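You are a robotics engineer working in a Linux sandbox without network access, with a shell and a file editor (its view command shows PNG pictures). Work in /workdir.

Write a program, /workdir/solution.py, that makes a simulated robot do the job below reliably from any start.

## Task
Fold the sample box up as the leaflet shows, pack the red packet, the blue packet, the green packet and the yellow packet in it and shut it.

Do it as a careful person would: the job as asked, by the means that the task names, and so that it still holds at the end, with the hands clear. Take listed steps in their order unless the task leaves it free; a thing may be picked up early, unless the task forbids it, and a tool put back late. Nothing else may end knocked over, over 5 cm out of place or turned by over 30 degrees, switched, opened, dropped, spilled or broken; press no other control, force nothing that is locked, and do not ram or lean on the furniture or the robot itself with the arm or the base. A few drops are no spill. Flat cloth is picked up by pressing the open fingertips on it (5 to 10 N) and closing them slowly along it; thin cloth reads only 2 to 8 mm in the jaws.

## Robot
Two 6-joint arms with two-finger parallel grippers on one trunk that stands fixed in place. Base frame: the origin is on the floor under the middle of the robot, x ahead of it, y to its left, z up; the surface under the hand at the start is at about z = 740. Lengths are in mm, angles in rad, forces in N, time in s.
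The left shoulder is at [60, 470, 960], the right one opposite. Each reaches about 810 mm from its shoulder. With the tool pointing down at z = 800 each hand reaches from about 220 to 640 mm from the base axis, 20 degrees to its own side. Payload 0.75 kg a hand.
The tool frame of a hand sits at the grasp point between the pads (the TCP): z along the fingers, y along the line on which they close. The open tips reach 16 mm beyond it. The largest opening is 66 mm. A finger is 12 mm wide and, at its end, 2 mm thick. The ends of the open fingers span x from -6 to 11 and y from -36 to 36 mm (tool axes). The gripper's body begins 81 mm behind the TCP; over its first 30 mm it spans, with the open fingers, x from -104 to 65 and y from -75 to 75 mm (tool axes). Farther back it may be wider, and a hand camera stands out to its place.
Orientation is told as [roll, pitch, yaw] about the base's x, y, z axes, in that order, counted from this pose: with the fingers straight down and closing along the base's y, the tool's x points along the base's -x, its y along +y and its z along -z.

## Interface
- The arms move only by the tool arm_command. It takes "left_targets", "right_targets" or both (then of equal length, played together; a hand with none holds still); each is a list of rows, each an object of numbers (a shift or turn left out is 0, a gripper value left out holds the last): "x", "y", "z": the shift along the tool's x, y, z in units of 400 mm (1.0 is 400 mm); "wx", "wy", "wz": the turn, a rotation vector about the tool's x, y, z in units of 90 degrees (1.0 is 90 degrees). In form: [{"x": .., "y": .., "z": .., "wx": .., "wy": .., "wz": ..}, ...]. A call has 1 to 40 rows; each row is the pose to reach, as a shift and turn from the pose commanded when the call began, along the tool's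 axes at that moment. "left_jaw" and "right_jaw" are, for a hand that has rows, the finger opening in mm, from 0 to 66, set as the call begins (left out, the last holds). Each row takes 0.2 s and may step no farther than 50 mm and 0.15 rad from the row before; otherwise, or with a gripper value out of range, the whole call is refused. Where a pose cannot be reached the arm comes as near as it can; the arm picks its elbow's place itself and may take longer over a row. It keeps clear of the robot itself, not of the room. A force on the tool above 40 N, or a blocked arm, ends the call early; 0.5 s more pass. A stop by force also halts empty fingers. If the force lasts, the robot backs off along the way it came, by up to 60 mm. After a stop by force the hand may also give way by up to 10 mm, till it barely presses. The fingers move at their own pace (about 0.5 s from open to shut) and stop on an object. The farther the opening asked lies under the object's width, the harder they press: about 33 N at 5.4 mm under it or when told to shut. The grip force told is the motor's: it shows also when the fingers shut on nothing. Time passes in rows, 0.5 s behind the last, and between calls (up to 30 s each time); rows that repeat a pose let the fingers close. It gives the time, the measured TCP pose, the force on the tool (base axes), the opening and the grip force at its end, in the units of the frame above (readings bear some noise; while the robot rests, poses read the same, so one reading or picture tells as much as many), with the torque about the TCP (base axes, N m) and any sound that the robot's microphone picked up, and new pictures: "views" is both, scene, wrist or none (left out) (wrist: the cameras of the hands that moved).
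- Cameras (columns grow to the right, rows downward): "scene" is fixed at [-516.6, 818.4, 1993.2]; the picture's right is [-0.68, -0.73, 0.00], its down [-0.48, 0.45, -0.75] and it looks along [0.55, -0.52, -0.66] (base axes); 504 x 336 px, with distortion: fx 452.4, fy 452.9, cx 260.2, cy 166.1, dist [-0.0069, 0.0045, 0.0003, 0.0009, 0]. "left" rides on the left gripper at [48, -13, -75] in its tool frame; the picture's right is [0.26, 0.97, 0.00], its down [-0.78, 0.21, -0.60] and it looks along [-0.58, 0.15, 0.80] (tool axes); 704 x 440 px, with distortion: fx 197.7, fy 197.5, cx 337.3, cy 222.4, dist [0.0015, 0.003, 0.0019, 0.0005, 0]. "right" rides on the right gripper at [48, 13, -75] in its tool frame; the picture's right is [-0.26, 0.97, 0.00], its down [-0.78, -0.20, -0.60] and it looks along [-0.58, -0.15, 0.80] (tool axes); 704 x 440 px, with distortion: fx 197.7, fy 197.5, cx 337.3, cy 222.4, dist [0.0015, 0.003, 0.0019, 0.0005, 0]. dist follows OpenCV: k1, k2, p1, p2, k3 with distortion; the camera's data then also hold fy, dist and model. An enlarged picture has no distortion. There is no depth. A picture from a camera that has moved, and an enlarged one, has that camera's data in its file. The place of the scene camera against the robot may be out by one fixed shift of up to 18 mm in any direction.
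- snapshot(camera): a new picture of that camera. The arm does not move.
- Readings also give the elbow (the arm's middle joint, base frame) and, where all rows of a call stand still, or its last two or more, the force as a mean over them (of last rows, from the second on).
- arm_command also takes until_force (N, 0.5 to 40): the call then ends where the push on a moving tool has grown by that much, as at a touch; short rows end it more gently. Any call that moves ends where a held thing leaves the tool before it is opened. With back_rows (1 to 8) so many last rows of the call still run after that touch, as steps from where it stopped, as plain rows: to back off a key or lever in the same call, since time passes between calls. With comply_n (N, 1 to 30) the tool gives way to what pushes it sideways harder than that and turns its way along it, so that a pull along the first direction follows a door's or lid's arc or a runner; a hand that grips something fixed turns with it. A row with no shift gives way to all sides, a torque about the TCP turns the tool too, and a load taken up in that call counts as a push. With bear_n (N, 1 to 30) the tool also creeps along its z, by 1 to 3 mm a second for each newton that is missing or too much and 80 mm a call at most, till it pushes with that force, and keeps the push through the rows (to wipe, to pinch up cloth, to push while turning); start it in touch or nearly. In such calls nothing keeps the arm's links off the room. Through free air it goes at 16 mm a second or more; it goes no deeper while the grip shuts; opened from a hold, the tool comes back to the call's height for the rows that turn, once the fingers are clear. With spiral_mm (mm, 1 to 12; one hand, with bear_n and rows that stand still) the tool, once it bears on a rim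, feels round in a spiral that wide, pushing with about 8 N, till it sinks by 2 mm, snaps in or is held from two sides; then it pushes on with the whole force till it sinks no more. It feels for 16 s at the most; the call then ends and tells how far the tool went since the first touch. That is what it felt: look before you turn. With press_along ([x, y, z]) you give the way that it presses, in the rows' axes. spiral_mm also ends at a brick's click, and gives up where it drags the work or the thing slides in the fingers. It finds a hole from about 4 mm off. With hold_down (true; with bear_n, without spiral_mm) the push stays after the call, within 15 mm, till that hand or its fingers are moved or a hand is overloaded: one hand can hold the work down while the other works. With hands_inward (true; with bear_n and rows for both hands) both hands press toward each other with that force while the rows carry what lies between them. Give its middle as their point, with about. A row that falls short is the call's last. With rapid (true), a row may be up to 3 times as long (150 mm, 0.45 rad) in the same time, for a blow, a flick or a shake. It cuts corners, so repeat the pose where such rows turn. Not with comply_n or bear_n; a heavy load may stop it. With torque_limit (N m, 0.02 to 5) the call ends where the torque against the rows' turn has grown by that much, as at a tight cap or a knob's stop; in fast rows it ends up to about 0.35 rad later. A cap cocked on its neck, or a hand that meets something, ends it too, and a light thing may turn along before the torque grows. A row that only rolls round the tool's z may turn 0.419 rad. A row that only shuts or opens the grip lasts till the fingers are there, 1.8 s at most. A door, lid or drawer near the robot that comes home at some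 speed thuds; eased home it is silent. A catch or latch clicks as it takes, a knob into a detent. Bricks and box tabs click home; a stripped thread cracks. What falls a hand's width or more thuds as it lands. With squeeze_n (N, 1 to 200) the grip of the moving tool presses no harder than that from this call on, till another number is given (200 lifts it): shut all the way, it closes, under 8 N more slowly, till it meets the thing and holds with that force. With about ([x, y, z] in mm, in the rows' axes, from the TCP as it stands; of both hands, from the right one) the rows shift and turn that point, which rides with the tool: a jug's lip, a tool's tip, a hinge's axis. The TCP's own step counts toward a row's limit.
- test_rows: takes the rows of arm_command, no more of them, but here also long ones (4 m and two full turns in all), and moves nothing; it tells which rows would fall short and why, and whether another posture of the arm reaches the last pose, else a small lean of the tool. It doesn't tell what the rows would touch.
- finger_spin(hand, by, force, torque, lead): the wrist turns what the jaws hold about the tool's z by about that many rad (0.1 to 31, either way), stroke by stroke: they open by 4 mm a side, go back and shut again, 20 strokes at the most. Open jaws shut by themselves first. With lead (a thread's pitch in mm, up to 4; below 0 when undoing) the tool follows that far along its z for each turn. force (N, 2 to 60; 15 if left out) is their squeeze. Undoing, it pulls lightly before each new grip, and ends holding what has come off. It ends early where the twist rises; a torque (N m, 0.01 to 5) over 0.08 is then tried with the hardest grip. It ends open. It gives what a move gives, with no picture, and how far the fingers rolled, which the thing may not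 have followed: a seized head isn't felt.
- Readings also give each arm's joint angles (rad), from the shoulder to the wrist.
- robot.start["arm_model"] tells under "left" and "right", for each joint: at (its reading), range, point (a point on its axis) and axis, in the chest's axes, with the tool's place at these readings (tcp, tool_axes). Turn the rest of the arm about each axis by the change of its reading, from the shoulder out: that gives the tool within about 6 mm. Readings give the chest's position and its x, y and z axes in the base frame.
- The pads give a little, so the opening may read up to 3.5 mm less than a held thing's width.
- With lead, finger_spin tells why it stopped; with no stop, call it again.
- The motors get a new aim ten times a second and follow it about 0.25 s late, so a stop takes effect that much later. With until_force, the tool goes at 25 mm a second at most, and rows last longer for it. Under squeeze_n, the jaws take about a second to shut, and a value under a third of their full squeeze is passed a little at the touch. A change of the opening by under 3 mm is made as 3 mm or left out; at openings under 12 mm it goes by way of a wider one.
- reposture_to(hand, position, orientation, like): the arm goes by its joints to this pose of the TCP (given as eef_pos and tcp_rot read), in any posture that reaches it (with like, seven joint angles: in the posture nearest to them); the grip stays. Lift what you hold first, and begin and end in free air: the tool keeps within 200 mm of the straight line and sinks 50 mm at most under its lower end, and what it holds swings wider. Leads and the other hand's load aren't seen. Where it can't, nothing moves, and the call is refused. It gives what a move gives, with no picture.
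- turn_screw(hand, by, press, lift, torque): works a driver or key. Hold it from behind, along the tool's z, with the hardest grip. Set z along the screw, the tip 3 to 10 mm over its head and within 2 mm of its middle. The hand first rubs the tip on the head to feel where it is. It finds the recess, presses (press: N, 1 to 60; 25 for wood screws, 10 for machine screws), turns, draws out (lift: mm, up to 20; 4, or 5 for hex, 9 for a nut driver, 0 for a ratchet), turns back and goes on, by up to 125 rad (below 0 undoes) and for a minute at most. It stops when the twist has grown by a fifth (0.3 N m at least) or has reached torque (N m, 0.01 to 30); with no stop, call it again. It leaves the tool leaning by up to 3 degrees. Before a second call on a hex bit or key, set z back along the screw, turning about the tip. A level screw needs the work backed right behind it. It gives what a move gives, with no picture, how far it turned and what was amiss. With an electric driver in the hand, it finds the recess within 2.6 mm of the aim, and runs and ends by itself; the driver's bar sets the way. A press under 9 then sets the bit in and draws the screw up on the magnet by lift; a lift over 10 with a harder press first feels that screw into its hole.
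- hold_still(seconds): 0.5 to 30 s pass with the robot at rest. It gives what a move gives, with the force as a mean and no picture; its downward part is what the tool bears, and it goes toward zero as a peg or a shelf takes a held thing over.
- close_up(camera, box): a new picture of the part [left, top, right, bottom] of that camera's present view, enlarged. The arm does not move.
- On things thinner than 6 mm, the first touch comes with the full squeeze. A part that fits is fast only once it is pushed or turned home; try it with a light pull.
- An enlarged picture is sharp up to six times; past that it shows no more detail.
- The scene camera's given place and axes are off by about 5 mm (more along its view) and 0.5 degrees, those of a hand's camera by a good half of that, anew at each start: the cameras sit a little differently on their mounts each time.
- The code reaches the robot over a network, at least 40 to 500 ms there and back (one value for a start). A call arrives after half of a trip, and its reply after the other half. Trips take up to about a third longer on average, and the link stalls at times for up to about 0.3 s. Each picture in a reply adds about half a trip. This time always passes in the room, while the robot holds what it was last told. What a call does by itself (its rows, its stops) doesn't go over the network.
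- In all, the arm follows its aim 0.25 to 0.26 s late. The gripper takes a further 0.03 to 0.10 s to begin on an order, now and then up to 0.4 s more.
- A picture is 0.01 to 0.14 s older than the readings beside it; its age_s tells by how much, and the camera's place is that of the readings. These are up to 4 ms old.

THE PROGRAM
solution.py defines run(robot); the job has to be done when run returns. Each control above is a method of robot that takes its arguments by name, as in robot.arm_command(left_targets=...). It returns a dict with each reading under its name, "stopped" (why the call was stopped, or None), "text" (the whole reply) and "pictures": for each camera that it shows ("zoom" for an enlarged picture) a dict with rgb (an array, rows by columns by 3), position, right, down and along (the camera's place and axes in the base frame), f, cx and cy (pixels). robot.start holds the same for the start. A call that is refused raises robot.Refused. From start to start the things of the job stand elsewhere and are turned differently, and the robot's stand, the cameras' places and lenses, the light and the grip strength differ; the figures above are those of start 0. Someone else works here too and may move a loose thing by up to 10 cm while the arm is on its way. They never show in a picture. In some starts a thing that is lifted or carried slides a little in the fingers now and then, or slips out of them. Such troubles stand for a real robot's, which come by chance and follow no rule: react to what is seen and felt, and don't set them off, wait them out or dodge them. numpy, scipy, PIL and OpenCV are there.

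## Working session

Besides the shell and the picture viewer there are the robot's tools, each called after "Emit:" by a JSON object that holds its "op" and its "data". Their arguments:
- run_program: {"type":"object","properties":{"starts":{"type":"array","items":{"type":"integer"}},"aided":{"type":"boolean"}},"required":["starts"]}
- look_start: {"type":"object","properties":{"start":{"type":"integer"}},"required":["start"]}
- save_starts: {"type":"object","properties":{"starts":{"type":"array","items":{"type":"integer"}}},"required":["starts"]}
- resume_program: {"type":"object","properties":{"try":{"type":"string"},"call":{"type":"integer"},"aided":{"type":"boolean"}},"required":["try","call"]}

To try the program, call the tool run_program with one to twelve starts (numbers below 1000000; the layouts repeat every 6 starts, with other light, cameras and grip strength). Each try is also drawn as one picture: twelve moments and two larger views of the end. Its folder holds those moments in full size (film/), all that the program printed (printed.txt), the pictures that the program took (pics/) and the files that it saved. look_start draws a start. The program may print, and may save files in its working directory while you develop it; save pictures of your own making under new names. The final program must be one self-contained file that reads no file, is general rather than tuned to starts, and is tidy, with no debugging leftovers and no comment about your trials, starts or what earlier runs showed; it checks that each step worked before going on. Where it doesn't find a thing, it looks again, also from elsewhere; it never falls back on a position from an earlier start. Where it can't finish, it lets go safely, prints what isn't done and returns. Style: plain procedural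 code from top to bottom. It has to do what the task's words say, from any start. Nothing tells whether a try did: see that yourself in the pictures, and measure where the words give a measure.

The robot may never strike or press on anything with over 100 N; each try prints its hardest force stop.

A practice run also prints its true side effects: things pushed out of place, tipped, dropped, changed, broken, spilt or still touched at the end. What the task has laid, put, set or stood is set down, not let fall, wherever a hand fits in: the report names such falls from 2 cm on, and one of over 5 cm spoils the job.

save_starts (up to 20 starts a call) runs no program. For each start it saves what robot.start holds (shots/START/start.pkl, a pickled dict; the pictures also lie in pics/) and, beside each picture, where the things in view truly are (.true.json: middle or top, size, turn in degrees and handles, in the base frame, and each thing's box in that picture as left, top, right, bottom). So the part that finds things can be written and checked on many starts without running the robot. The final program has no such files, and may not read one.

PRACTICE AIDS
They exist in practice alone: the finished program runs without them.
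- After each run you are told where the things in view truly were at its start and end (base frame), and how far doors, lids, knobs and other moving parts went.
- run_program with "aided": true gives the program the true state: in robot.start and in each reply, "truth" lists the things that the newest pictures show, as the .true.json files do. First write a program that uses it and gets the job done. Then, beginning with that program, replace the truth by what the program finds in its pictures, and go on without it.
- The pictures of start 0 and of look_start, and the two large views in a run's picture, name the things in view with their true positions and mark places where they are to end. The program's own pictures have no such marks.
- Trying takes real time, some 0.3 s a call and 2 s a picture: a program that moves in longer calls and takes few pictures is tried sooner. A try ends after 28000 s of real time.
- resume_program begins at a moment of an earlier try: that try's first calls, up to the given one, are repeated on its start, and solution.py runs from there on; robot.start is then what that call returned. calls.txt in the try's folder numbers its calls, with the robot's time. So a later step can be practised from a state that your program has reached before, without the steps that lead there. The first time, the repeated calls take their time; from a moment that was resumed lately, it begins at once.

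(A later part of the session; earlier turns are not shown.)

View /workdir/dev/m.png

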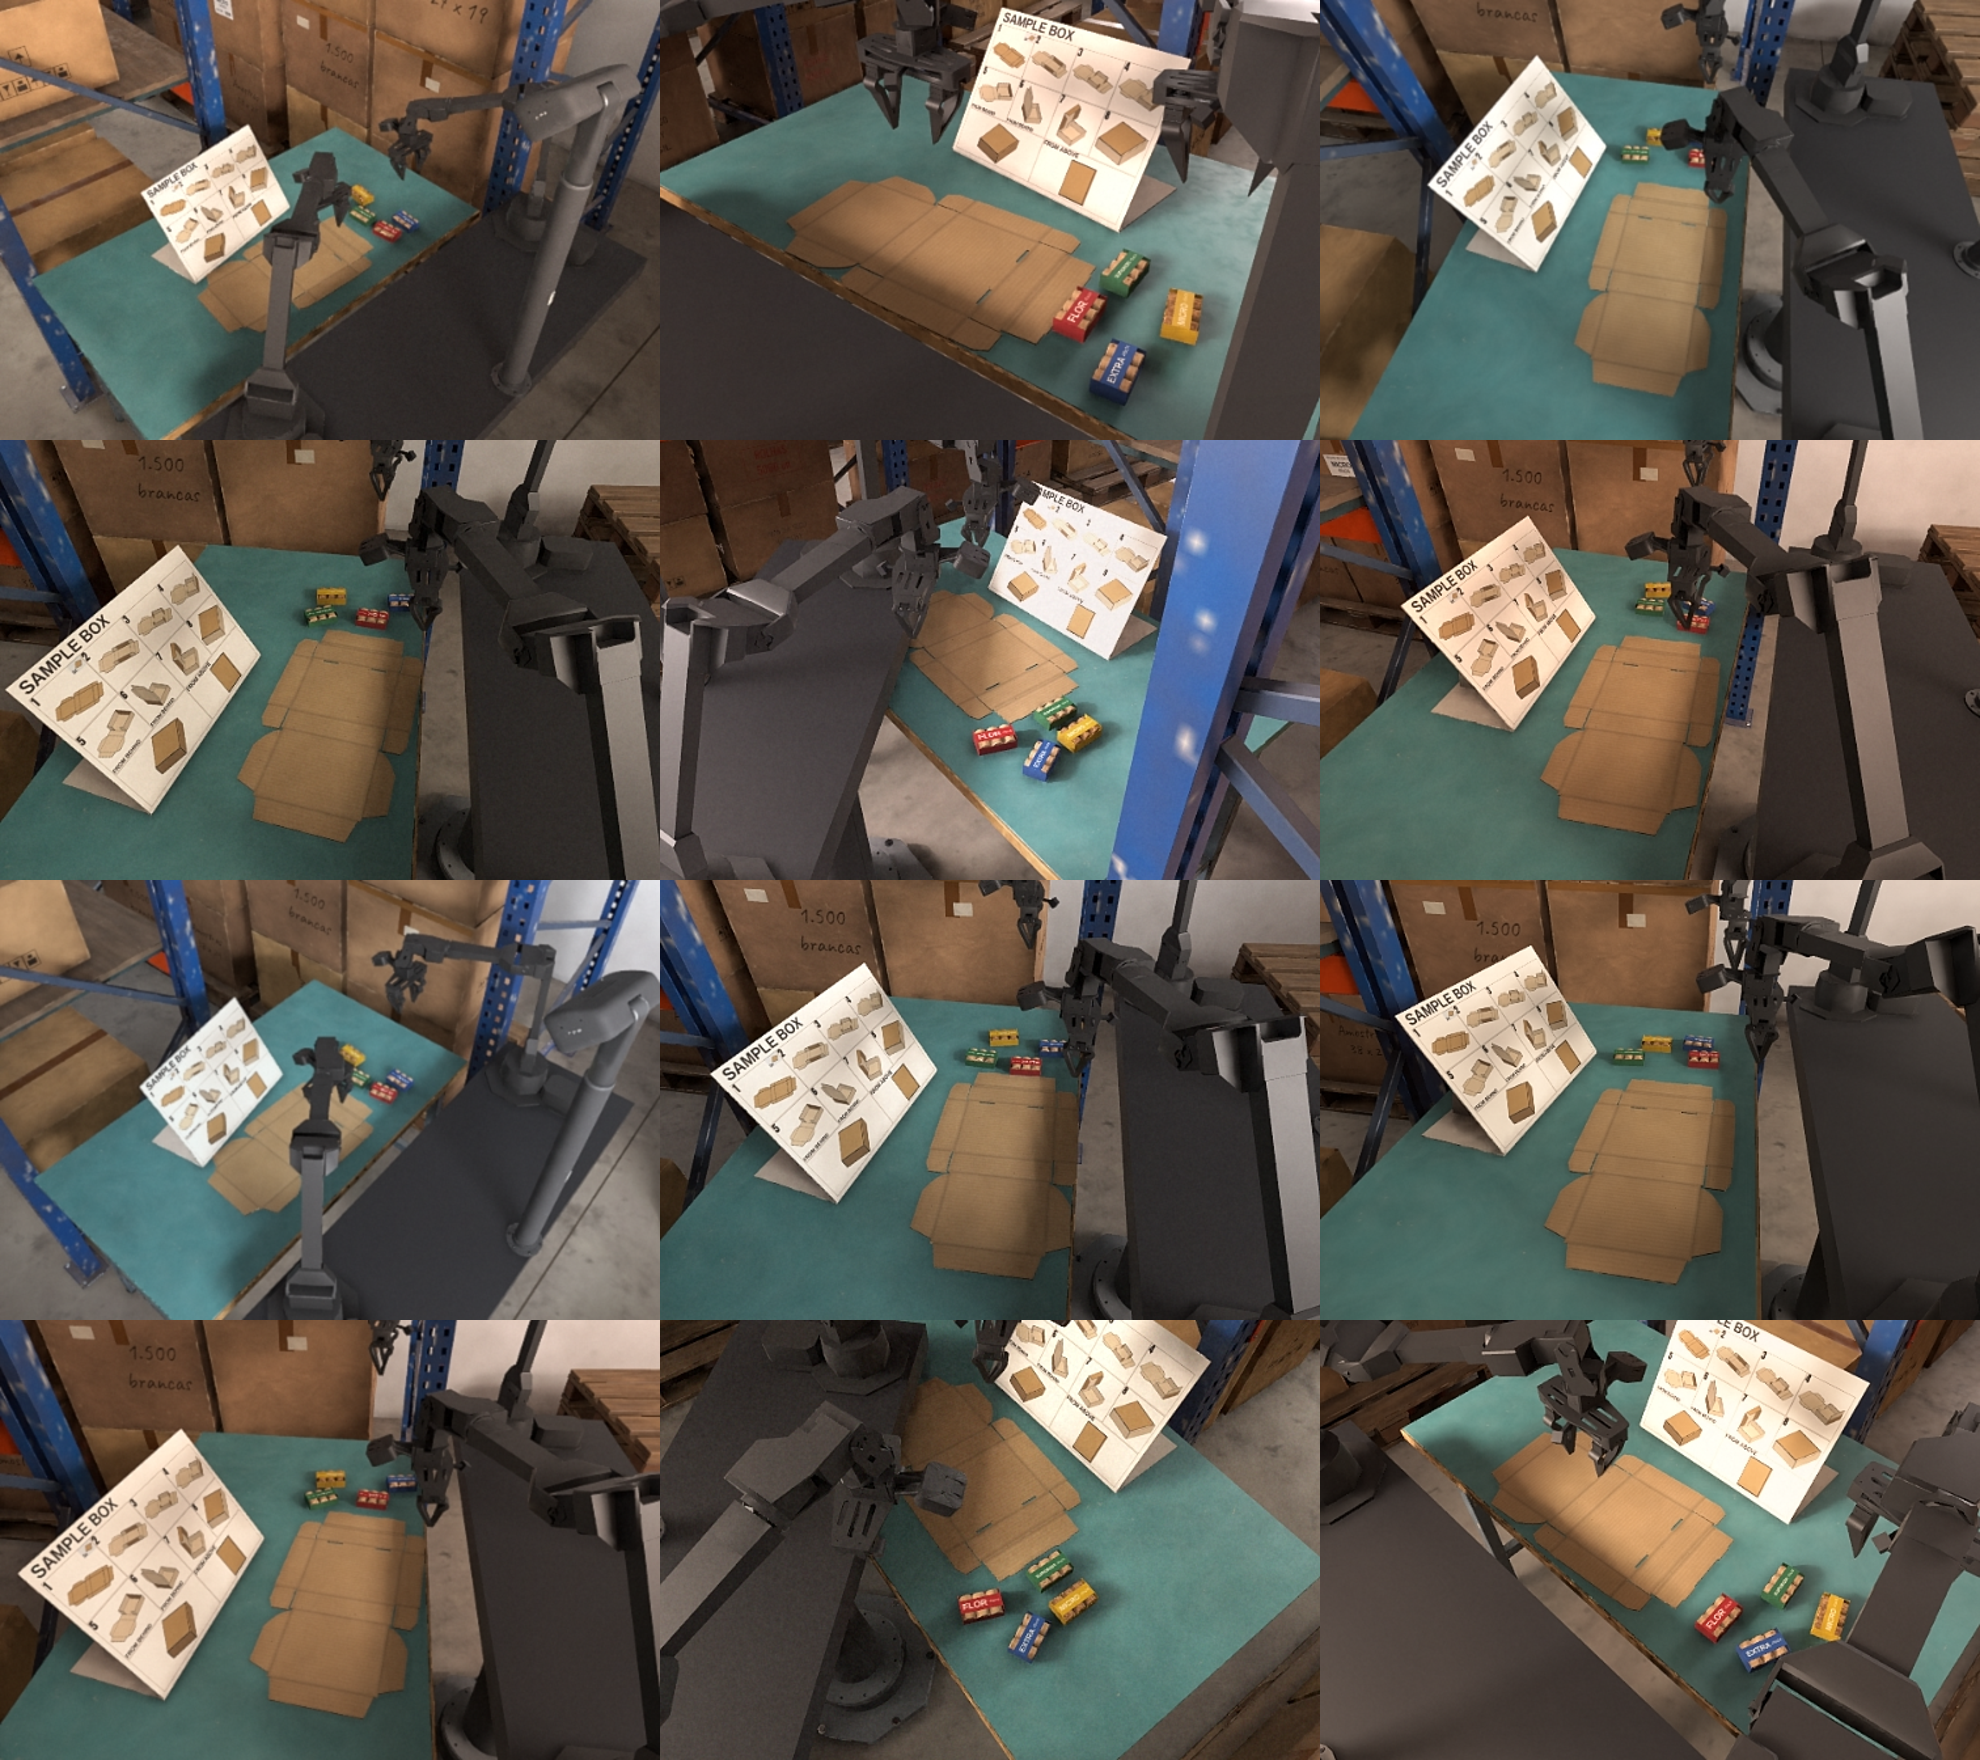

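```bash
cd /workdir && cat > solution.py <<'E'
import numpy as np, json
from PIL import Image
def run(robot):
    print([a for a in dir(robot) if not a.startswith('__')])
    for t in robot.start.get('truth',[]): print(t)
    def z(cam,box,name):
        r=robot.close_up(camera=cam,box=box)
        p=r['pictures']['zoom']
        print(name,{k:(v if k!='rgb' else v.shape) for k,v in p.items()}, r['t'] if 't' in r else None)
        Image.fromarray(p['rgb']).save(name+'.png')
    z('scene',[220,0,420,180],'leaf')
    z('scene',[245,20,335,80],'leaf1')
    z('scene',[310,35,400,105],'leaf2')
    z('scene',[230,55,320,130],'leaf3')
    z('scene',[295,75,390,160],'leaf4')
    z('scene',[90,120,350,280],'blank')
    z('left',[160,240,390,420],'leafw')
    z('left',[150,0,520,240],'blankw')
    r=robot.snapshot(camera='left')
    print(r['text'])
E
```

```text
(no output)
```

Emit:
{"op": "run_program", "data": {"starts": [1], "aided": true}}

```text
start 1: the program ran to its end; ended at 7 s after 9 calls; force stops 0; side effects: none; picture: runs/003_start1/film.png
truly, at the start (base frame, mm): sample box middle [414.0, 0.0, 741.0], turned 2.0 degrees; red packet middle [400.0, -215.0, 753.0], turned 3.0 degrees; sample box inside top [413.0, 2.0, 743.0], turned 2.0 degrees; blue packet middle [336.0, -303.0, 753.0], turned 5.0 degrees; green packet middle [517.0, -230.0, 753.0], turned -2.0 degrees; yellow packet middle [477.0, -335.0, 753.0], turned 14.0 degrees; sample box left side middle [287.0, -4.0, 741.0], turned to 0.0 degrees (shut 90.0, open 0.0); sample box back wall middle [410.0, 107.0, 741.0], turned to -0.0 degrees (shut 90.0, open 0.0); sample box left back ear middle [283.0, 102.0, 741.0], turned to 0.0 degrees (shut 90.0, open 0.0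); sample box front wall middle [417.0, -106.0, 741.0], turned to -0.0 degrees (shut 90.0, open 0.0); sample box left front ear middle [291.0, -111.0, 741.0], turned to -0.0 degrees (shut 90.0, open 0.0); sample box wall top middle [418.0, -135.0, 741.0], turned to -0.0 degrees (shut 90.0, open 0.0); sample box right side middle [540.0, 5.0, 741.0], turned to 0.0 degrees (shut 90.0, open 0.0); sample box lid middle [406.0, 209.0, 741.0], turned to 0.0 degrees (shut 90.0, open 0.0); sample box inner wall middle [419.0, -162.0, 741.0], turned to -0.0 degrees (shut 90.0, open 0.0); sample box left lid wing middle [290.0, 208.0, 741.0], turned to 0.0 degrees (shut 90.0, open 0.0)
truly, at the end (base frame, mm): sample box middle [414.0, 0.0, 741.0], turned 2.0 degrees; red packet middle [400.0, -215.0, 753.0], turned 3.0 degrees; sample box inside top [413.0, 2.0, 743.0], turned 2.0 degrees; blue packet middle [336.0, -303.0, 753.0], turned 5.0 degrees; green packet middle [517.0, -230.0, 753.0], turned -2.0 degrees; yellow packet middle [477.0, -335.0, 753.0], turned 14.0 degrees; sample box left side middle [287.0, -4.0, 741.0], turned to 0.0 degrees (shut 90.0, open 0.0); sample box back wall middle [410.0, 107.0, 741.0], turned to -0.0 degrees (shut 90.0, open 0.0); sample box left back ear middle [283.0, 102.0, 741.0], turned to 0.0 degrees (shut 90.0, open 0.0); sample box front wall middle [417.0, -106.0, 741.0], turned to -0.0 degrees (shut 90.0, open 0.0); sample box left front ear middle [291.0, -111.0, 741.0], turned to -0.0 degrees (shut 90.0, open 0.0); sample box wall top middle [418.0, -135.0, 741.0], turned to -0.0 degrees (shut 90.0, open 0.0); sample box right side middle [540.0, 5.0, 741.0], turned to 0.0 degrees (shut 90.0, open 0.0); sample box lid middle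 [406.0, 209.0, 741.0], turned to 0.0 degrees (shut 90.0, open 0.0); sample box left lid wing middle [290.0, 208.0, 741.0], turned to 0.0 degrees (shut 90.0, open 0.0); sample box inner wall middle [419.0, -162.0, 741.0], turned to -0.0 degrees (shut 90.0, open 0.0)
truly, parts that move: sample box left side turns from 90 (shut) to 0 (open) degrees: 0 at the start, 0 to 0 on the way, 0 at the end; sample box back wall turns from 90 (shut) to 0 (open) degrees: -0 at the start, -0 to -0 on the way, -0 at the end; sample box left back ear turns from 90 (shut) to 0 (open) degrees: 0 at the start, 0 to 0 on the way, 0 at the end; sample box front wall turns from 90 (shut) to 0 (open) degrees: -0 at the start, -0 to -0 on the way, -0 at the end; sample box left front ear turns from 90 (shut) to 0 (open) degrees: -0 at the start, -0 to -0 on the way, -0 at the end; sample box wall top turns from 90 (shut) to 0 (open) degrees: -0 at the start, -0 to -0 on the way, -0 at the end; sample box right side turns from 90 (shut) to 0 (open) degrees: 0 at the start, 0 to 0 on the way, 0 at the end; sample box lid turns from 90 (shut) to 0 (open) degrees: 0 at the start, 0 to 0 on the way, 0 at the end
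.0, -179.0, 741.0]], 'moves': 'turns', 'axis': [-1.0, -0.03, 0.0], 'pivot': [418.0, -138.0, 741.0], 'now': -0.0, 'shut_open': [90.0, 0.0]}
{'name': 'sample box left lid wing', 'centre': [290.0, 208.0, 741.0], 'handles': [[275.0, 219.0, 741.0]], 'moves': 'turns', 'axis': [-0.03, 1.0, 0.0], 'pivot': [309.0, 205.0, 741.0], 'now': 0.0, 'shut_open': [90.0, 0.0]}
leaf {'position': array([-175.9, -462.2, 1348.7]), 'right': array([ 0.5606, -0.8281,  0.    ]), 'down': array([-0.4774, -0.3232, -0.8171]), 'along': array([ 0.6766,  0.458 , -0.5765]), 'f': 833.6, 'cx': 141.8, 'cy': 306.0, 'age_s': 0.109, 'rgb': (332, 504, 3)} None
leaf1 {'position': array([-175.9, -462.2, 1348.7]), 'right': array([ 0.5606, -0.8281,  0.    ]), 'down': array([-0.4774, -0.3232, -0.8171]), 'along': array([ 0.6766,  0.458 , -0.5765]), 'f': 2497.4, 'cx': 87.6, 'cy': 806.5, 'age_s': 0.119, 'rgb': (332, 504, 3)} None
leaf2 {'position': array([-175.9, -462.2, 1348.7]), 'right': array([ 0.5606, -0.8281,  0.    ]), 'down': array([-0.4774, -0.3232, -0.8171]), 'along': array([ 0.6766,  0.458 , -0.5765]), 'f': 2141.8, 'cx': -196.9, 'cy': 620.5, 'age_s': 0.063, 'rgb': (332, 504, 3)} None
leaf3 {'position': array([-175.9, -462.2, 1348.7]), 'right': array([ 0.5606, -0.8281,  0.    ]), 'down': array([-0.4774, -0.3232, -0.8171]), 'along': array([ 0.6766,  0.458 , -0.5765]), 'f': 2001.7, 'cx': 186.6, 'cy': 491.3, 'age_s': 0.062, 'rgb': (332, 504, 3)} None
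leaf4 {'position': array([-175.9, -462.2, 1348.7]), 'right': array([ 0.5606, -0.8281,  0.    ]), 'down': array([-0.4774, -0.3232, -0.8171]), 'along': array([ 0.6766,  0.458 , -0.5765]), 'f': 1766.7, 'cx': -69.6, 'cy': 355.3, 'age_s': 0.062, 'rgb': (332, 504, 3)} None
blank {'position': array([-175.9, -462.2, 1348.7]), 'right': array([ 0.5606, -0.8281,  0.    ]), 'down': array([-0.4774, -0.3232, -0.8171]), 'along': array([ 0.6766,  0.458 , -0.5765]), 'f': 875.9, 'cx': 330.1, 'cy': 100.1, 'age_s': 0.072, 'rgb': (332, 504, 3)} None
leafw {'position': array([ 304.6,   11.1, 1078.2]), 'right': array([-0.2513,  0.9675,  0.0285]), 'down': array([0.7866, 0.1868, 0.5886]), 'along': array([ 0.5641,  0.1704, -0.8079]), 'f': 489.0, 'cx': 505.5, 'cy': -42.7, 'age_s': 0.041, 'rgb': (442, 704, 3)} None
blankw {'position': array([ 304.7,   11.1, 1078.3]), 'right': array([-0.2512,  0.9675,  0.0283]), 'down': array([0.7865, 0.1869, 0.5887]), 'along': array([ 0.5643,  0.1702, -0.8079]), 'f': 363.5, 'cx': 356.5, 'cy': 409.1, 'age_s': 0.041, 'rgb': (442, 704, 3)} None
taken
```

```bash
cd /workdir && ls -R runs/003_start1; cat runs/003_start1/calls.txt; head -c 1500 runs/003_start1/printed.txt; cd runs/003_start1; python3 -c "
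from PIL import Image
import numpy as np
I=lambda n:np.array(Image.open(n+'.png').resize((1008,664),Image.LANCZOS))
Image.fromarray(np.vstack([np.hstack([I('leaf1'),I('leaf2')]),np.hstack([I('leaf3'),I('leaf4')])])).save('/workdir/dev/m.png')
Image.fromarray(np.vstack([np.hstack([I('blank'),I('blankw')]),np.hstack([I('leaf'),I('leafw')[::-1,::-1]])])).save('/workdir/dev/m2.png')
"
```

```text
runs/003_start1:
blank.png
blankw.png
calls.txt
film
film.png
leaf.png
leaf1.png
leaf2.png
leaf3.png
leaf4.png
leafw.png
pics
printed.txt
solution.py

runs/003_start1/film:
00_0s.png
01_0s.png
02_0s.png
03_5s.png
04_5s.png
05_5s.png
06_5s.png
07_5s.png
08_5s.png
09_7s.png
10_7s.png
11_7s.png

runs/003_start1/pics:
000_left.json
000_left.png
000_right.json
000_right.png
000_scene.json
000_scene.png
001_zoom.json
001_zoom.png
002_zoom.json
002_zoom.png
003_zoom.json
003_zoom.png
004_zoom.json
004_zoom.png
005_zoom.json
005_zoom.png
006_zoom.json
006_zoom.png
007_zoom.json
007_zoom.png
009_zoom.json
009_zoom.png
010_left.json
010_left.png
1 0.3 s close_up
2 1.1 s close_up
3 1.9 s close_up
4 2.7 s close_up
5 3.5 s close_up
6 4.3 s close_up
7 5.1 s close_up
8 6.0 s close_up
9 6.9 s snapshot
['Refused', '_answer', '_n', 'start']
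{'name': 'sample box', 'centre': [414.0, 0.0, 741.0], 'size': [203.0, 163.0, 3.0], 'yaw': 2.0, 'tilt': 0, 'foot_top_z': [740.0, 743.0]}
{'name': 'red packet', 'centre': [400.0, -215.0, 753.0], 'size': [76.0, 47.0, 26.0], 'yaw': 3.0, 'tilt': 0, 'foot_top_z': [740.0, 766.0]}
{'name': 'sample box inside', 'top': [413.0, 2.0, 743.0], 'size': [176.0, 126.0], 'yaw': 2.0}
{'name': 'blue packet', 'centre': [336.0, -303.0, 753.0], 'size': [76.0, 47.0, 26.0], 'yaw': 5.0, 'tilt': 0, 'foot_top_z': [740.0, 766.0]}
{'name': 'green packet', 'centre': [517.0, -230.0, 753.0], 'size': [76.0, 47.0, 26.0], 'yaw': -2.0, 'tilt': 0, 'foot_top_z': [740.0, 766.0]}
{'name': 'yellow packet', 'centre': [477.0, -335.0, 753.0], 'size': [76.0, 47.0, 26.0], 'yaw': 14.0, 'tilt': 0, 'foot_top_z': [740.0, 766.0]}
{'name': 'sample box left side', 'centre': [287.0, -4.0, 741.0], 'moves': 'turns', 'axis': [-0.03, 1.0, 0.0], 'pivot': [312.0, -3.0, 741.0], 'now': 0.0, 'shut_open': [90.0, 0.0]}
{'name': 'sample box back wall', 'centre': [410.0, 107.0, 741.0], 'moves': 'turns', 'axis': [1.0, 0.03, 0.0], 'pivot': [411.0, 82.0, 741.0], 'now': -0.0, 'shut_open': [90.0, 0.0]}
{'name': 'sample box left back ear', 'centre': [283.0, 102.0, 741.0], 'handles': [[293.0, 124.0, 741.0]], 'moves': 'turns', 'axis': [1.0, 0.03, 0.0], 'pivot': [284.0, 74.0, 741.0], 'now': 0.0, 'shut_open': [90.0, 0.0]}
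{'name': 'sample box front wall', 'centre': [417.0, -106.0, 741.0], 'moves': 'turns', 'axis': 
```

View /workdir/dev/m.png

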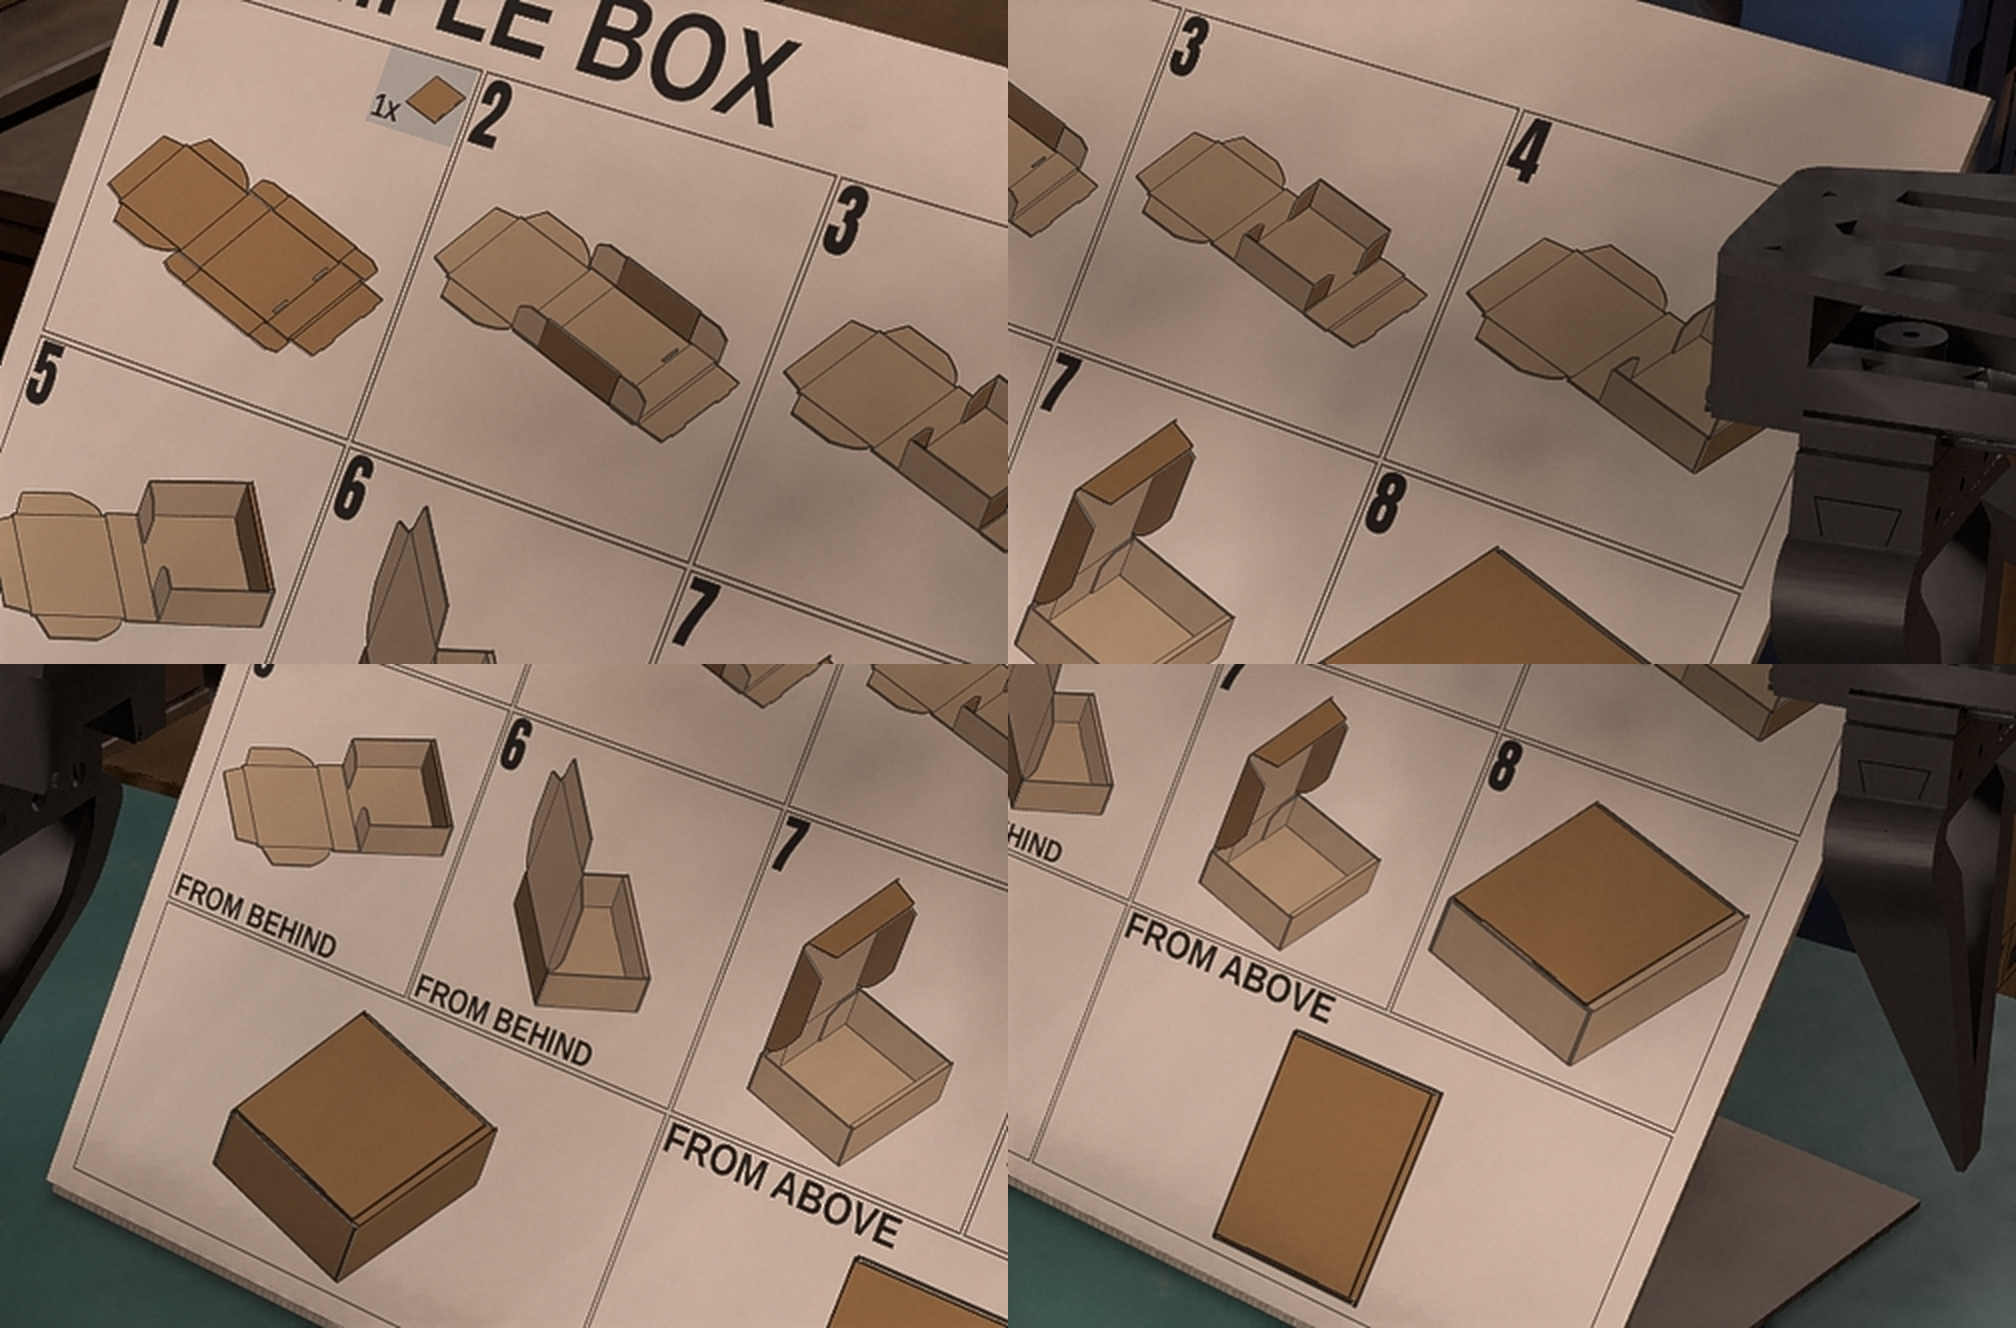

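View /workdir/dev/m2.png

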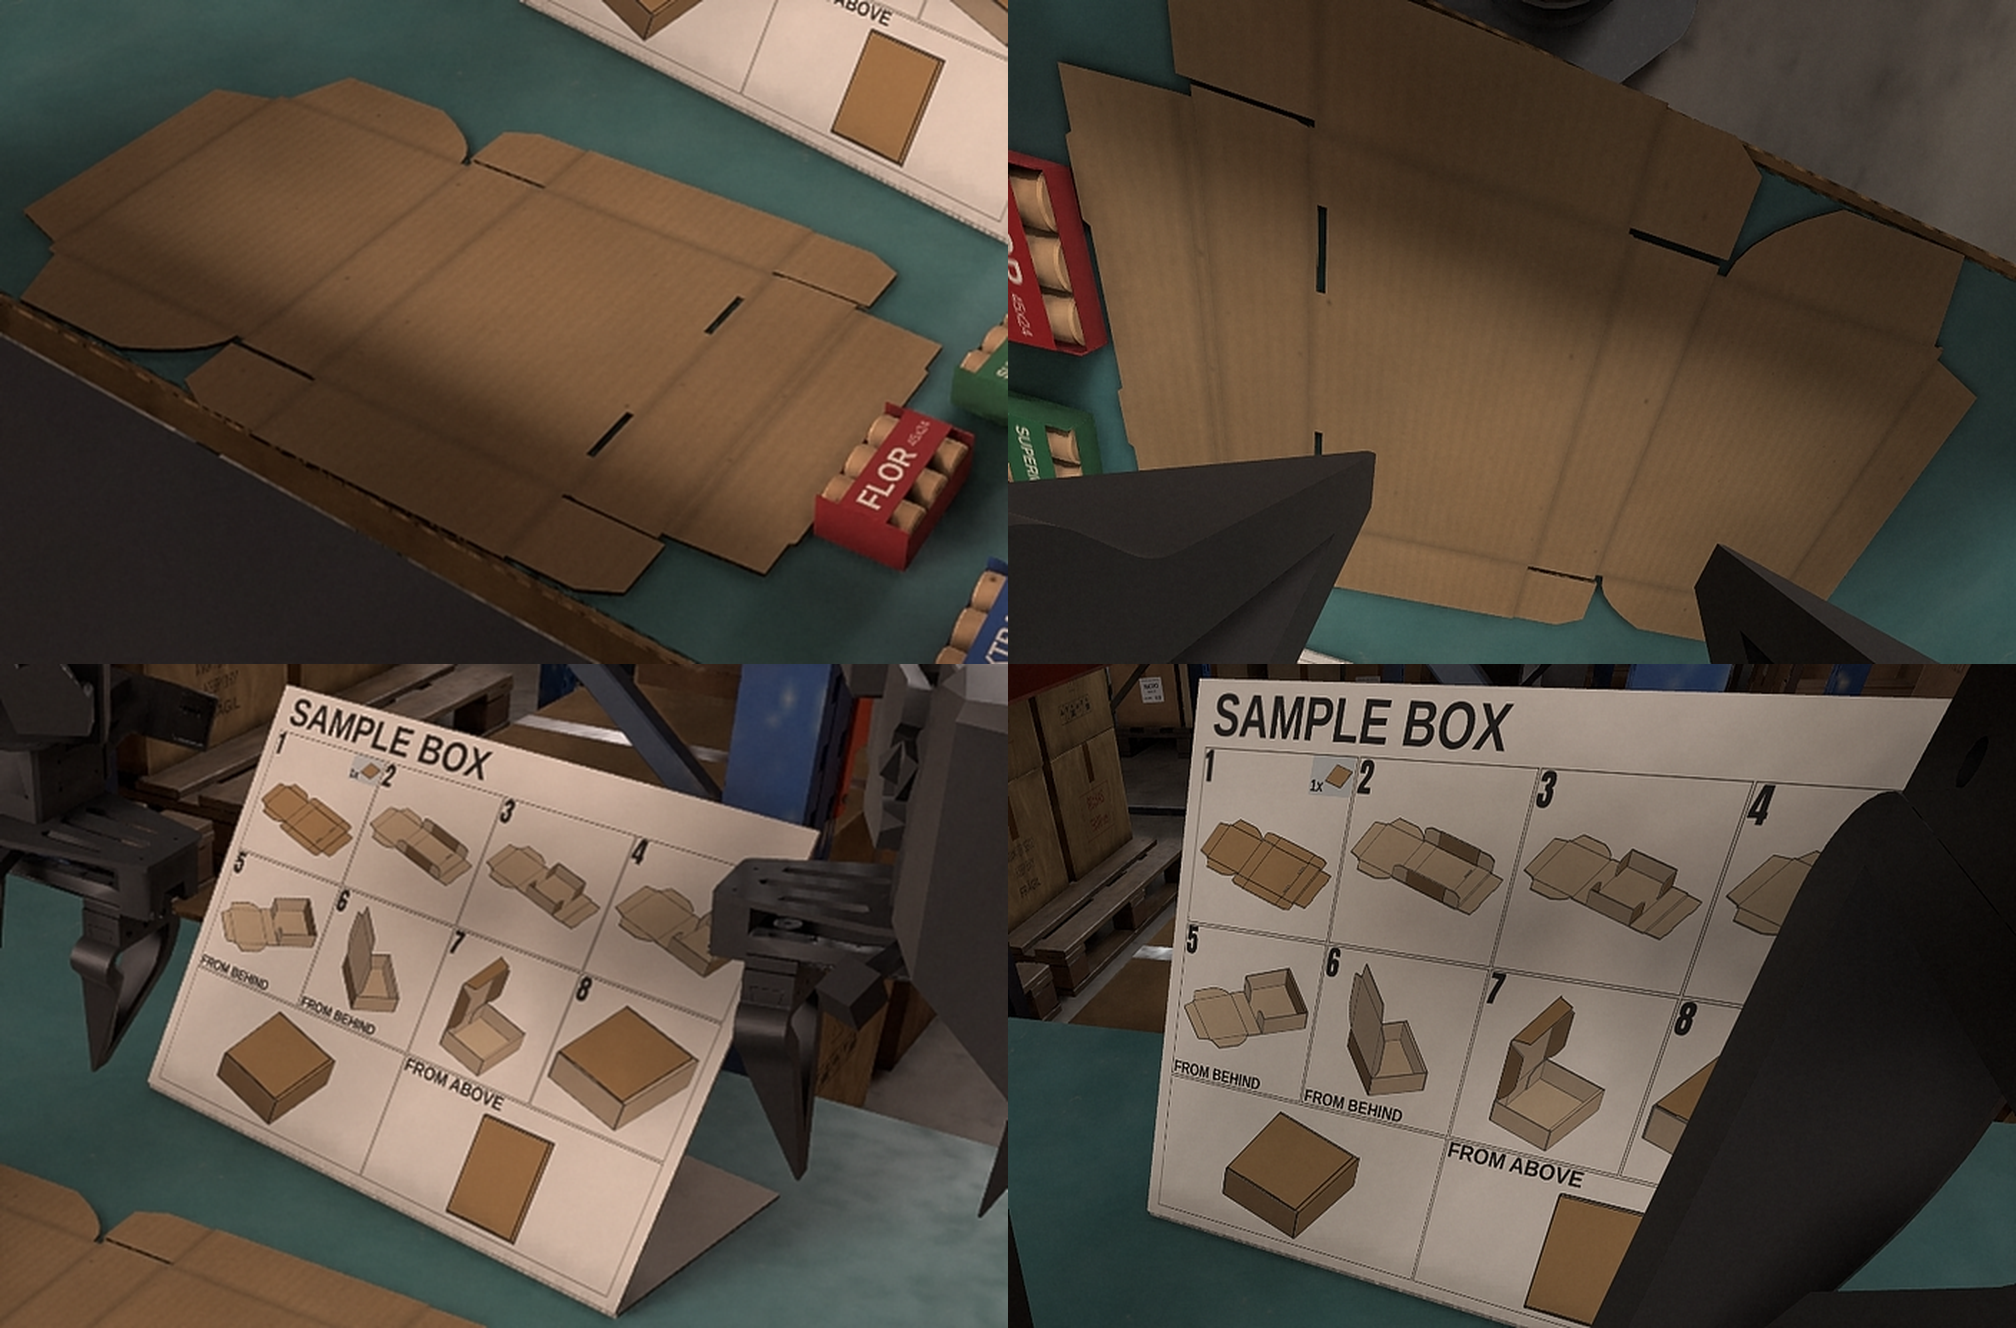

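```bash
cd /workdir
cat > dev/lib0.py <<'E'
import numpy as np, json, cv2
from PIL import Image
from scipy.spatial.transform import Rotation as Rot, Slerp
np.set_printoptions(precision=1,suppress=True,linewidth=200)
R0=np.diag([-1.,1,-1])
S={'cmd':{},'last':None,'truth':{}}
def T(R,p):
    M=np.eye(4);M[:3,:3]=R;M[:3,3]=p;return M
def reading(h,r=None):
    r=r or S['last']
    return T(Rot.from_euler('xyz',r[h+'_tcp_rot']).as_matrix()@R0,r[h+'_eef_pos'])
def note(r):
    if 'left_eef_pos' in r: S['last']=r
    for t in r.get('truth',[]) or []: S['truth'][t['name']]=t
    return r
def init(robot):
    S['robot']=robot; note(robot.start)
    for h in('left','right'): S['cmd'][h]=reading(h)
def interp(A,B,f):
    w=Rot.from_matrix(A[:3,:3].T@B[:3,:3]).as_rotvec()
    return T(A[:3,:3]@Rot.from_rotvec(w*f).as_matrix(),A[:3,3]+(B[:3,3]-A[:3,3])*f)
def dist(A,B):
    return np.linalg.norm(A[:3,3]-B[:3,3]),Rot.from_matrix(A[:3,:3].T@B[:3,:3]).magnitude()
def row(A,B):
    D=np.linalg.inv(A)@B; w=Rot.from_matrix(D[:3,:3]).as_rotvec()/(np.pi/2); p=D[:3,3]/400
    return dict(x=float(p[0]),y=float(p[1]),z=float(p[2]),wx=float(w[0]),wy=float(w[1]),wz=float(w[2]))
def move(left=None,right=None,step=30,turn=0.12,hold=0,**kw):
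    paths={h:(p if isinstance(p,list) else [p]) for h,p in(('left',left),('right',right)) if p is not None}
    n=max(len(p) for p in paths.values())
    seq={h:[] for h in paths}; prev={h:S['cmd'][h] for h in paths}
    for i in range(n):
        nx={h:p[min(i,len(p)-1)] for h,p in paths.items()}
        k=max(1,*[int(np.ceil(max(dist(prev[h],nx[h])[0]/step,dist(prev[h],nx[h])[1]/turn)-1e-6)) for h in paths])
        for h in paths: seq[h]+=[interp(prev[h],nx[h],(j+1)/k) for j in range(k)]
        prev=nx
    for h in paths: seq[h]+=[prev[h]]*hold
    N=len(next(iter(seq.values()))); views=kw.pop('views',None)
    for a in range(0,N,40):
        args={h+'_targets':[row(S['cmd'][h],P) for P in seq[h][a:a+40]] for h in paths}
        if views and a+40>=N: args['views']=views
        r=note(S['robot'].arm_command(**args,**kw))
        for h in paths: S['cmd'][h]=seq[h][a:a+40][-1]
        if r['stopped']:
            print('STOP',r['stopped']); break
    return r
def tool(p,z,y):
    z=np.array(z,float);z/=np.linalg.norm(z);y=np.array(y,float);y-=z*(y@z);y/=np.linalg.norm(y)
    return T(np.column_stack([np.cross(y,z),y,z]),p)
def rep(h,tag=''):
    A=reading(h);C=S['cmd'][h];r=S['last']
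    print(tag,h,'t',r['t'],'pos',A[:3,3],'read-cmd',A[:3,3]-C[:3,3],'rot',np.degrees(Rot.from_matrix(A[:3,:3]@C[:3,:3].T).as_rotvec()),'F',r[h+'_force'],'w',r[h+'_width'],'q',r[h+'_joint angles'])
def zoom(cam,box,name=None):
    r=note(S['robot'].close_up(camera=cam,box=[int(b) for b in box])); p=r['pictures']['zoom']
    if name: Image.fromarray(p['rgb']).save(name+'.png')
    return p
def proj(p,X):
    d=np.asarray(X,float)-p['position']
    z=d@p['along']; return np.stack([p['cx']+p['f']*(d@p['right'])/z,p['cy']+p['f']*(d@p['down'])/z],-1)
def scene_at(X,half,name):
    p=S.setdefault('scene',S['robot'].start['pictures'].get('scene')) or S['robot'].snapshot(camera='scene')['pictures']['scene']
    S['scene']=p
    u,v=proj(p,X); s=half*p['f']/((np.asarray(X)-p['position'])@p['along'])
    b=[max(0,u-1.5*s),max(0,v-s),min(504,u+1.5*s),min(336,v+s)]
    return zoom('scene',b,name)
E
cat > dev/e1.py <<'E'
def run(robot):
    import os,time
    print(os.getcwd(),os.listdir('.'),os.path.exists('/workdir/dev'))
    init(robot)
    r=robot.test_rows(left_targets=[{'z':0.1},{'x':-1.0,'z':0.1}]); print(r)
    # camera looking straight down over blank
    def campose(h,pos,right):
        p=robot.start['pictures'][h]; A=reading(h,robot.start)
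        C=T(np.column_stack([p['right'],p['down'],p['along']]),p['position'])
        X=np.linalg.inv(A)@C
        al=np.array([0,0,-1.]); right=np.array(right,float)
        return T(np.column_stack([right,np.cross(al,right),al]),pos)@np.linalg.inv(X)
    for i,pos in enumerate([(330,160,1000),(340,60,950)]):
        P=campose('left',pos,(0,1,0))
        r=move(left=P,views='both'); rep('left'); 
        r=note(robot.hold_still(seconds=1)); rep('left')
    print(r['text'])
    P=tool((380,0,900),(0.2,-0.3,-1),(1,0,0))
    r=move(left=P); rep('left')
    scene_at(P[:3,3]+[0,0,60],130,'g1')
    for i in range(4):
        P=P@T(Rot.from_rotvec([0,0,-np.pi/4]).as_matrix(),[0,0,0])
        r=move(left=P,left_jaw=66 if i<2 else 0); rep('left')
        scene_at(P[:3,3]+[0,0,60],130,f'g{i+2}')
    for d in [(3,0,0),(3,0,0),(3,0,0),(-3,0,0),(-3,0,0),(-3,0,0),(0,3,0),(0,3,0),(0,3,0),(0,-3,0),(0,-3,0),(0,-3,0),(0,0,3),(0,0,3),(0,0,3),(0,0,-3),(0,0,-3),(0,0,-3)]:
        P=P.copy();P[:3,3]+=d; move(left=P); rep('left',d)
    P=P.copy();P[:3,3]+=(0,0,-120); move(left=P); rep('left')
    P=P.copy();P[:3,3]+=(0,0,-40); r=move(left=P,until_force=5); rep('left'); print(r['text'])
    r=robot.test_rows(left_targets=[{'z':-0.1}]); print(r)
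    r=note(robot.arm_command(left_targets=[{'z':-0.05}])); rep('left')
    A=tool((380,0,900),(0.2,-0.3,-1),(0,1,0))
    r=note(robot.reposture_to(hand='left',position=[380,0,900],orientation=[float(v) for v in Rot.from_matrix(A[:3,:3]@R0).as_euler('xyz')])); S['cmd']['left']=A; rep('left'); print(r['text'])
E
cat dev/lib0.py dev/e1.py > solution.py
```

```text
(no output)
```

Emit:
{"op": "run_program", "data": {"starts": [1], "aided": true}}

```text
start 1: the program ran to its end; ended at 56 s after 38 calls; force stops 0; side effects: none; picture: runs/004_start1/film.png
truly, at the start (base frame, mm): sample box middle [414.0, 0.0, 741.0], turned 2.0 degrees; red packet middle [400.0, -215.0, 753.0], turned 3.0 degrees; sample box inside top [413.0, 2.0, 743.0], turned 2.0 degrees; blue packet middle [336.0, -303.0, 753.0], turned 5.0 degrees; green packet middle [517.0, -230.0, 753.0], turned -2.0 degrees; yellow packet middle [477.0, -335.0, 753.0], turned 14.0 degrees; sample box left side middle [287.0, -4.0, 741.0], turned to 0.0 degrees (shut 90.0, open 0.0); sample box back wall middle [410.0, 107.0, 741.0], turned to -0.0 degrees (shut 90.0, open 0.0); sample box left back ear middle [283.0, 102.0, 741.0], turned to 0.0 degrees (shut 90.0, open 0.0); sample box front wall middle [417.0, -106.0, 741.0], turned to -0.0 degrees (shut 90.0, open 0.0); sample box left front ear middle [291.0, -111.0, 741.0], turned to -0.0 degrees (shut 90.0, open 0.0); sample box wall top middle [418.0, -135.0, 741.0], turned to -0.0 degrees (shut 90.0, open 0.0); sample box right side middle [540.0, 5.0, 741.0], turned to 0.0 degrees (shut 90.0, open 0.0); sample box lid middle [406.0, 209.0, 741.0], turned to 0.0 degrees (shut 90.0, open 0.0); sample box inner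 wall middle [419.0, -162.0, 741.0], turned to -0.0 degrees (shut 90.0, open 0.0); sample box left lid wing middle [290.0, 208.0, 741.0], turned to 0.0 degrees (shut 90.0, open 0.0)
truly, at the end (base frame, mm): sample box middle [414.0, 0.0, 742.0], turned 2.0 degrees; red packet middle [400.0, -215.0, 753.0], turned 3.0 degrees; sample box inside top [414.0, 2.0, 743.0], turned 2.0 degrees; blue packet middle [336.0, -303.0, 753.0], turned 5.0 degrees; green packet middle [517.0, -230.0, 753.0], turned -2.0 degrees; yellow packet middle [477.0, -335.0, 753.0], turned 14.0 degrees; sample box left side middle [287.0, -4.0, 742.0], turned to 0.0 degrees (shut 90.0, open 0.0); sample box back wall middle [410.0, 107.0, 742.0], turned to -0.0 degrees (shut 90.0, open 0.0); sample box front wall middle [417.0, -107.0, 742.0], turned to 0.0 degrees (shut 90.0, open 0.0); sample box left back ear middle [284.0, 102.0, 742.0], turned to 0.0 degrees (shut 90.0, open 0.0); sample box left front ear middle [291.0, -112.0, 742.0], turned to 0.0 degrees (shut 90.0, open 0.0); sample box wall top middle [418.0, -135.0, 742.0], turned to -0.0 degrees (shut 90.0, open 0.0); sample box right side middle [540.0, 4.0, 742.0], turned to 0.0 degrees (shut 90.0, open 0.0); sample box inner wall middle [419.0, -163.0, 742.0], turned to -0.0 degrees (shut 90.0, open 0.0); sample box right back ear middle [537.0, 110.0, 742.0], turned to 0.0 degrees (shut 90.0, open 0.0); sample box right front ear middle [544.0, -103.0, 742.0], turned to 0.0 degrees (shut 90.0, open 0.0)
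truly, parts that move: sample box left side turns from 90 (shut) to 0 (open) degrees: 0 at the start, 0 to 0 on the way, 0 at the end; sample box back wall turns from 90 (shut) to 0 (open) degrees: -0 at the start, -0 to -0 on the way, -0 at the end; sample box left back ear turns from 90 (shut) to 0 (open) degrees: 0 at the start, 0 to 0 on the way, 0 at the end; sample box front wall turns from 90 (shut) to 0 (open) degrees: -0 at the start, -0 to -0 on the way, 0 at the end; sample box left front ear turns from 90 (shut) to 0 (open) degrees: -0 at the start, -0 to -0 on the way, 0 at the end; sample box wall top turns from 90 (shut) to 0 (open) degrees: -0 at the start, -0 to -0 on the way, -0 at the end; sample box right side turns from 90 (shut) to 0 (open) degrees: 0 at the start, 0 to 0 on the way, 0 at the end; sample box lid turns from 90 (shut) to 0 (open) degrees: 0 at the start, 0 to 0 on the way, 0 at the end
pen': [90.0, 0.0]}, {'name': 'sample box wall top', 'centre': [419.0, -135.0, 742.0], 'moves': 'turns', 'axis': [-1.0, -0.03, 0.0], 'pivot': [419.0, -132.0, 742.0], 'now': -0.0, 'shut_open': [90.0, 0.0]}, {'name': 'sample box left front ear', 'centre': [291.0, -112.0, 742.0], 'handles': [[302.0, -135.0, 742.0]], 'moves': 'turns', 'axis': [-1.0, -0.03, 0.0], 'pivot': [290.0, -83.0, 742.0], 'now': 0.0, 'shut_open': [90.0, 0.0]}, {'name': 'sample box left back ear', 'centre': [284.0, 101.0, 742.0], 'handles': [[293.0, 123.0, 742.0]], 'moves': 'turns', 'axis': [1.0, 0.03, 0.0], 'pivot': [284.0, 73.0, 742.0], 'now': 0.0, 'shut_open': [90.0, 0.0]}, {'name': 'sample box right side', 'centre': [541.0, 4.0, 742.0], 'moves': 'turns', 'axis': [0.03, -1.0, 0.0], 'pivot': [515.0, 3.0, 741.0], 'now': 0.0, 'shut_open': [90.0, 0.0]}, {'name': 'sample box inner wall',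 'centre': [420.0, -163.0, 742.0], 'handles': [[420.0, -180.0, 742.0]], 'moves': 'turns', 'axis': [-1.0, -0.03, 0.0], 'pivot': [419.0, -139.0, 742.0], 'now': -0.0, 'shut_open': [90.0, 0.0]}, {'name': 'sample box right front ear', 'centre': [544.0, -103.0, 742.0], 'handles': [[541.0, -126.0, 742.0]], 'moves': 'turns', 'axis': [-1.0, -0.03, 0.0], 'pivot': [544.0, -74.0, 742.0], 'now': 0.0, 'shut_open': [90.0, 0.0]}, {'name': 'sample box right back ear', 'centre': [537.0, 110.0, 742.0], 'handles': [[532.0, 131.0, 742.0]], 'moves': 'turns', 'axis': [1.0, 0.03, 0.0], 'pivot': [538.0, 82.0, 742.0], 'now': 0.0, 'shut_open': [90.0, 0.0]}], 'pictures': {}}
 left t 53.6 pos [376.7   7.4 771.4] read-cmd [-3.3  7.4 31.4] rot [0.1 0.1 0.3] F [4.2, -5.7, -1.6] w 0.0 q [0.969, 0.763, 0.0, 1.435, 0.007, 0.6, 2.567]
 left t 55.9 pos [376.8   8.  873.1] read-cmd [ -3.2   8.  -26.9] rot [2.7 1.8 0.5] F [0.0, -0.2, -3.5] w 0.0 q [0.969, 0.618, 0.0, 1.312, 0.003, 0.922, 0.948]
t: 55.9
left_eef_pos: [376.8, 8.0, 873.1]
left_tcp_rot: [-0.239, -0.166, 0.0]
left_force: [0.0, -0.2, -3.5]
left_torque: [-0.01, -0.05, 0.04]
left_width: 0.0
left_grip_force: 24.8
left_joint angles: [0.969, 0.618, 0.0, 1.312, 0.003, 0.922, 0.948]
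left_elbow: [186.0, 287.0, 1170.0]
right_eef_pos: [415.8, -347.5, 1018.5]
right_tcp_rot: [-0.01, 0.02, 0.004]
right_force: [-1.1, -0.5, -0.5]
right_torque: [-0.03, 0.02, 0.02]
right_width: 65.9
right_grip_force: 0.1
right_joint angles: [0.333, 0.079, 0.0, 1.613, -0.003, 1.471, 0.33]
right_elbow: [137.9, -443.1, 1254.2]
chest position: [0.1, 0.1, 960.1]
chest axes: [[1.0, 0.0, 0.0], [0.0, 1.0, 0.0], [0.0, 0.0, 1.0]]
```

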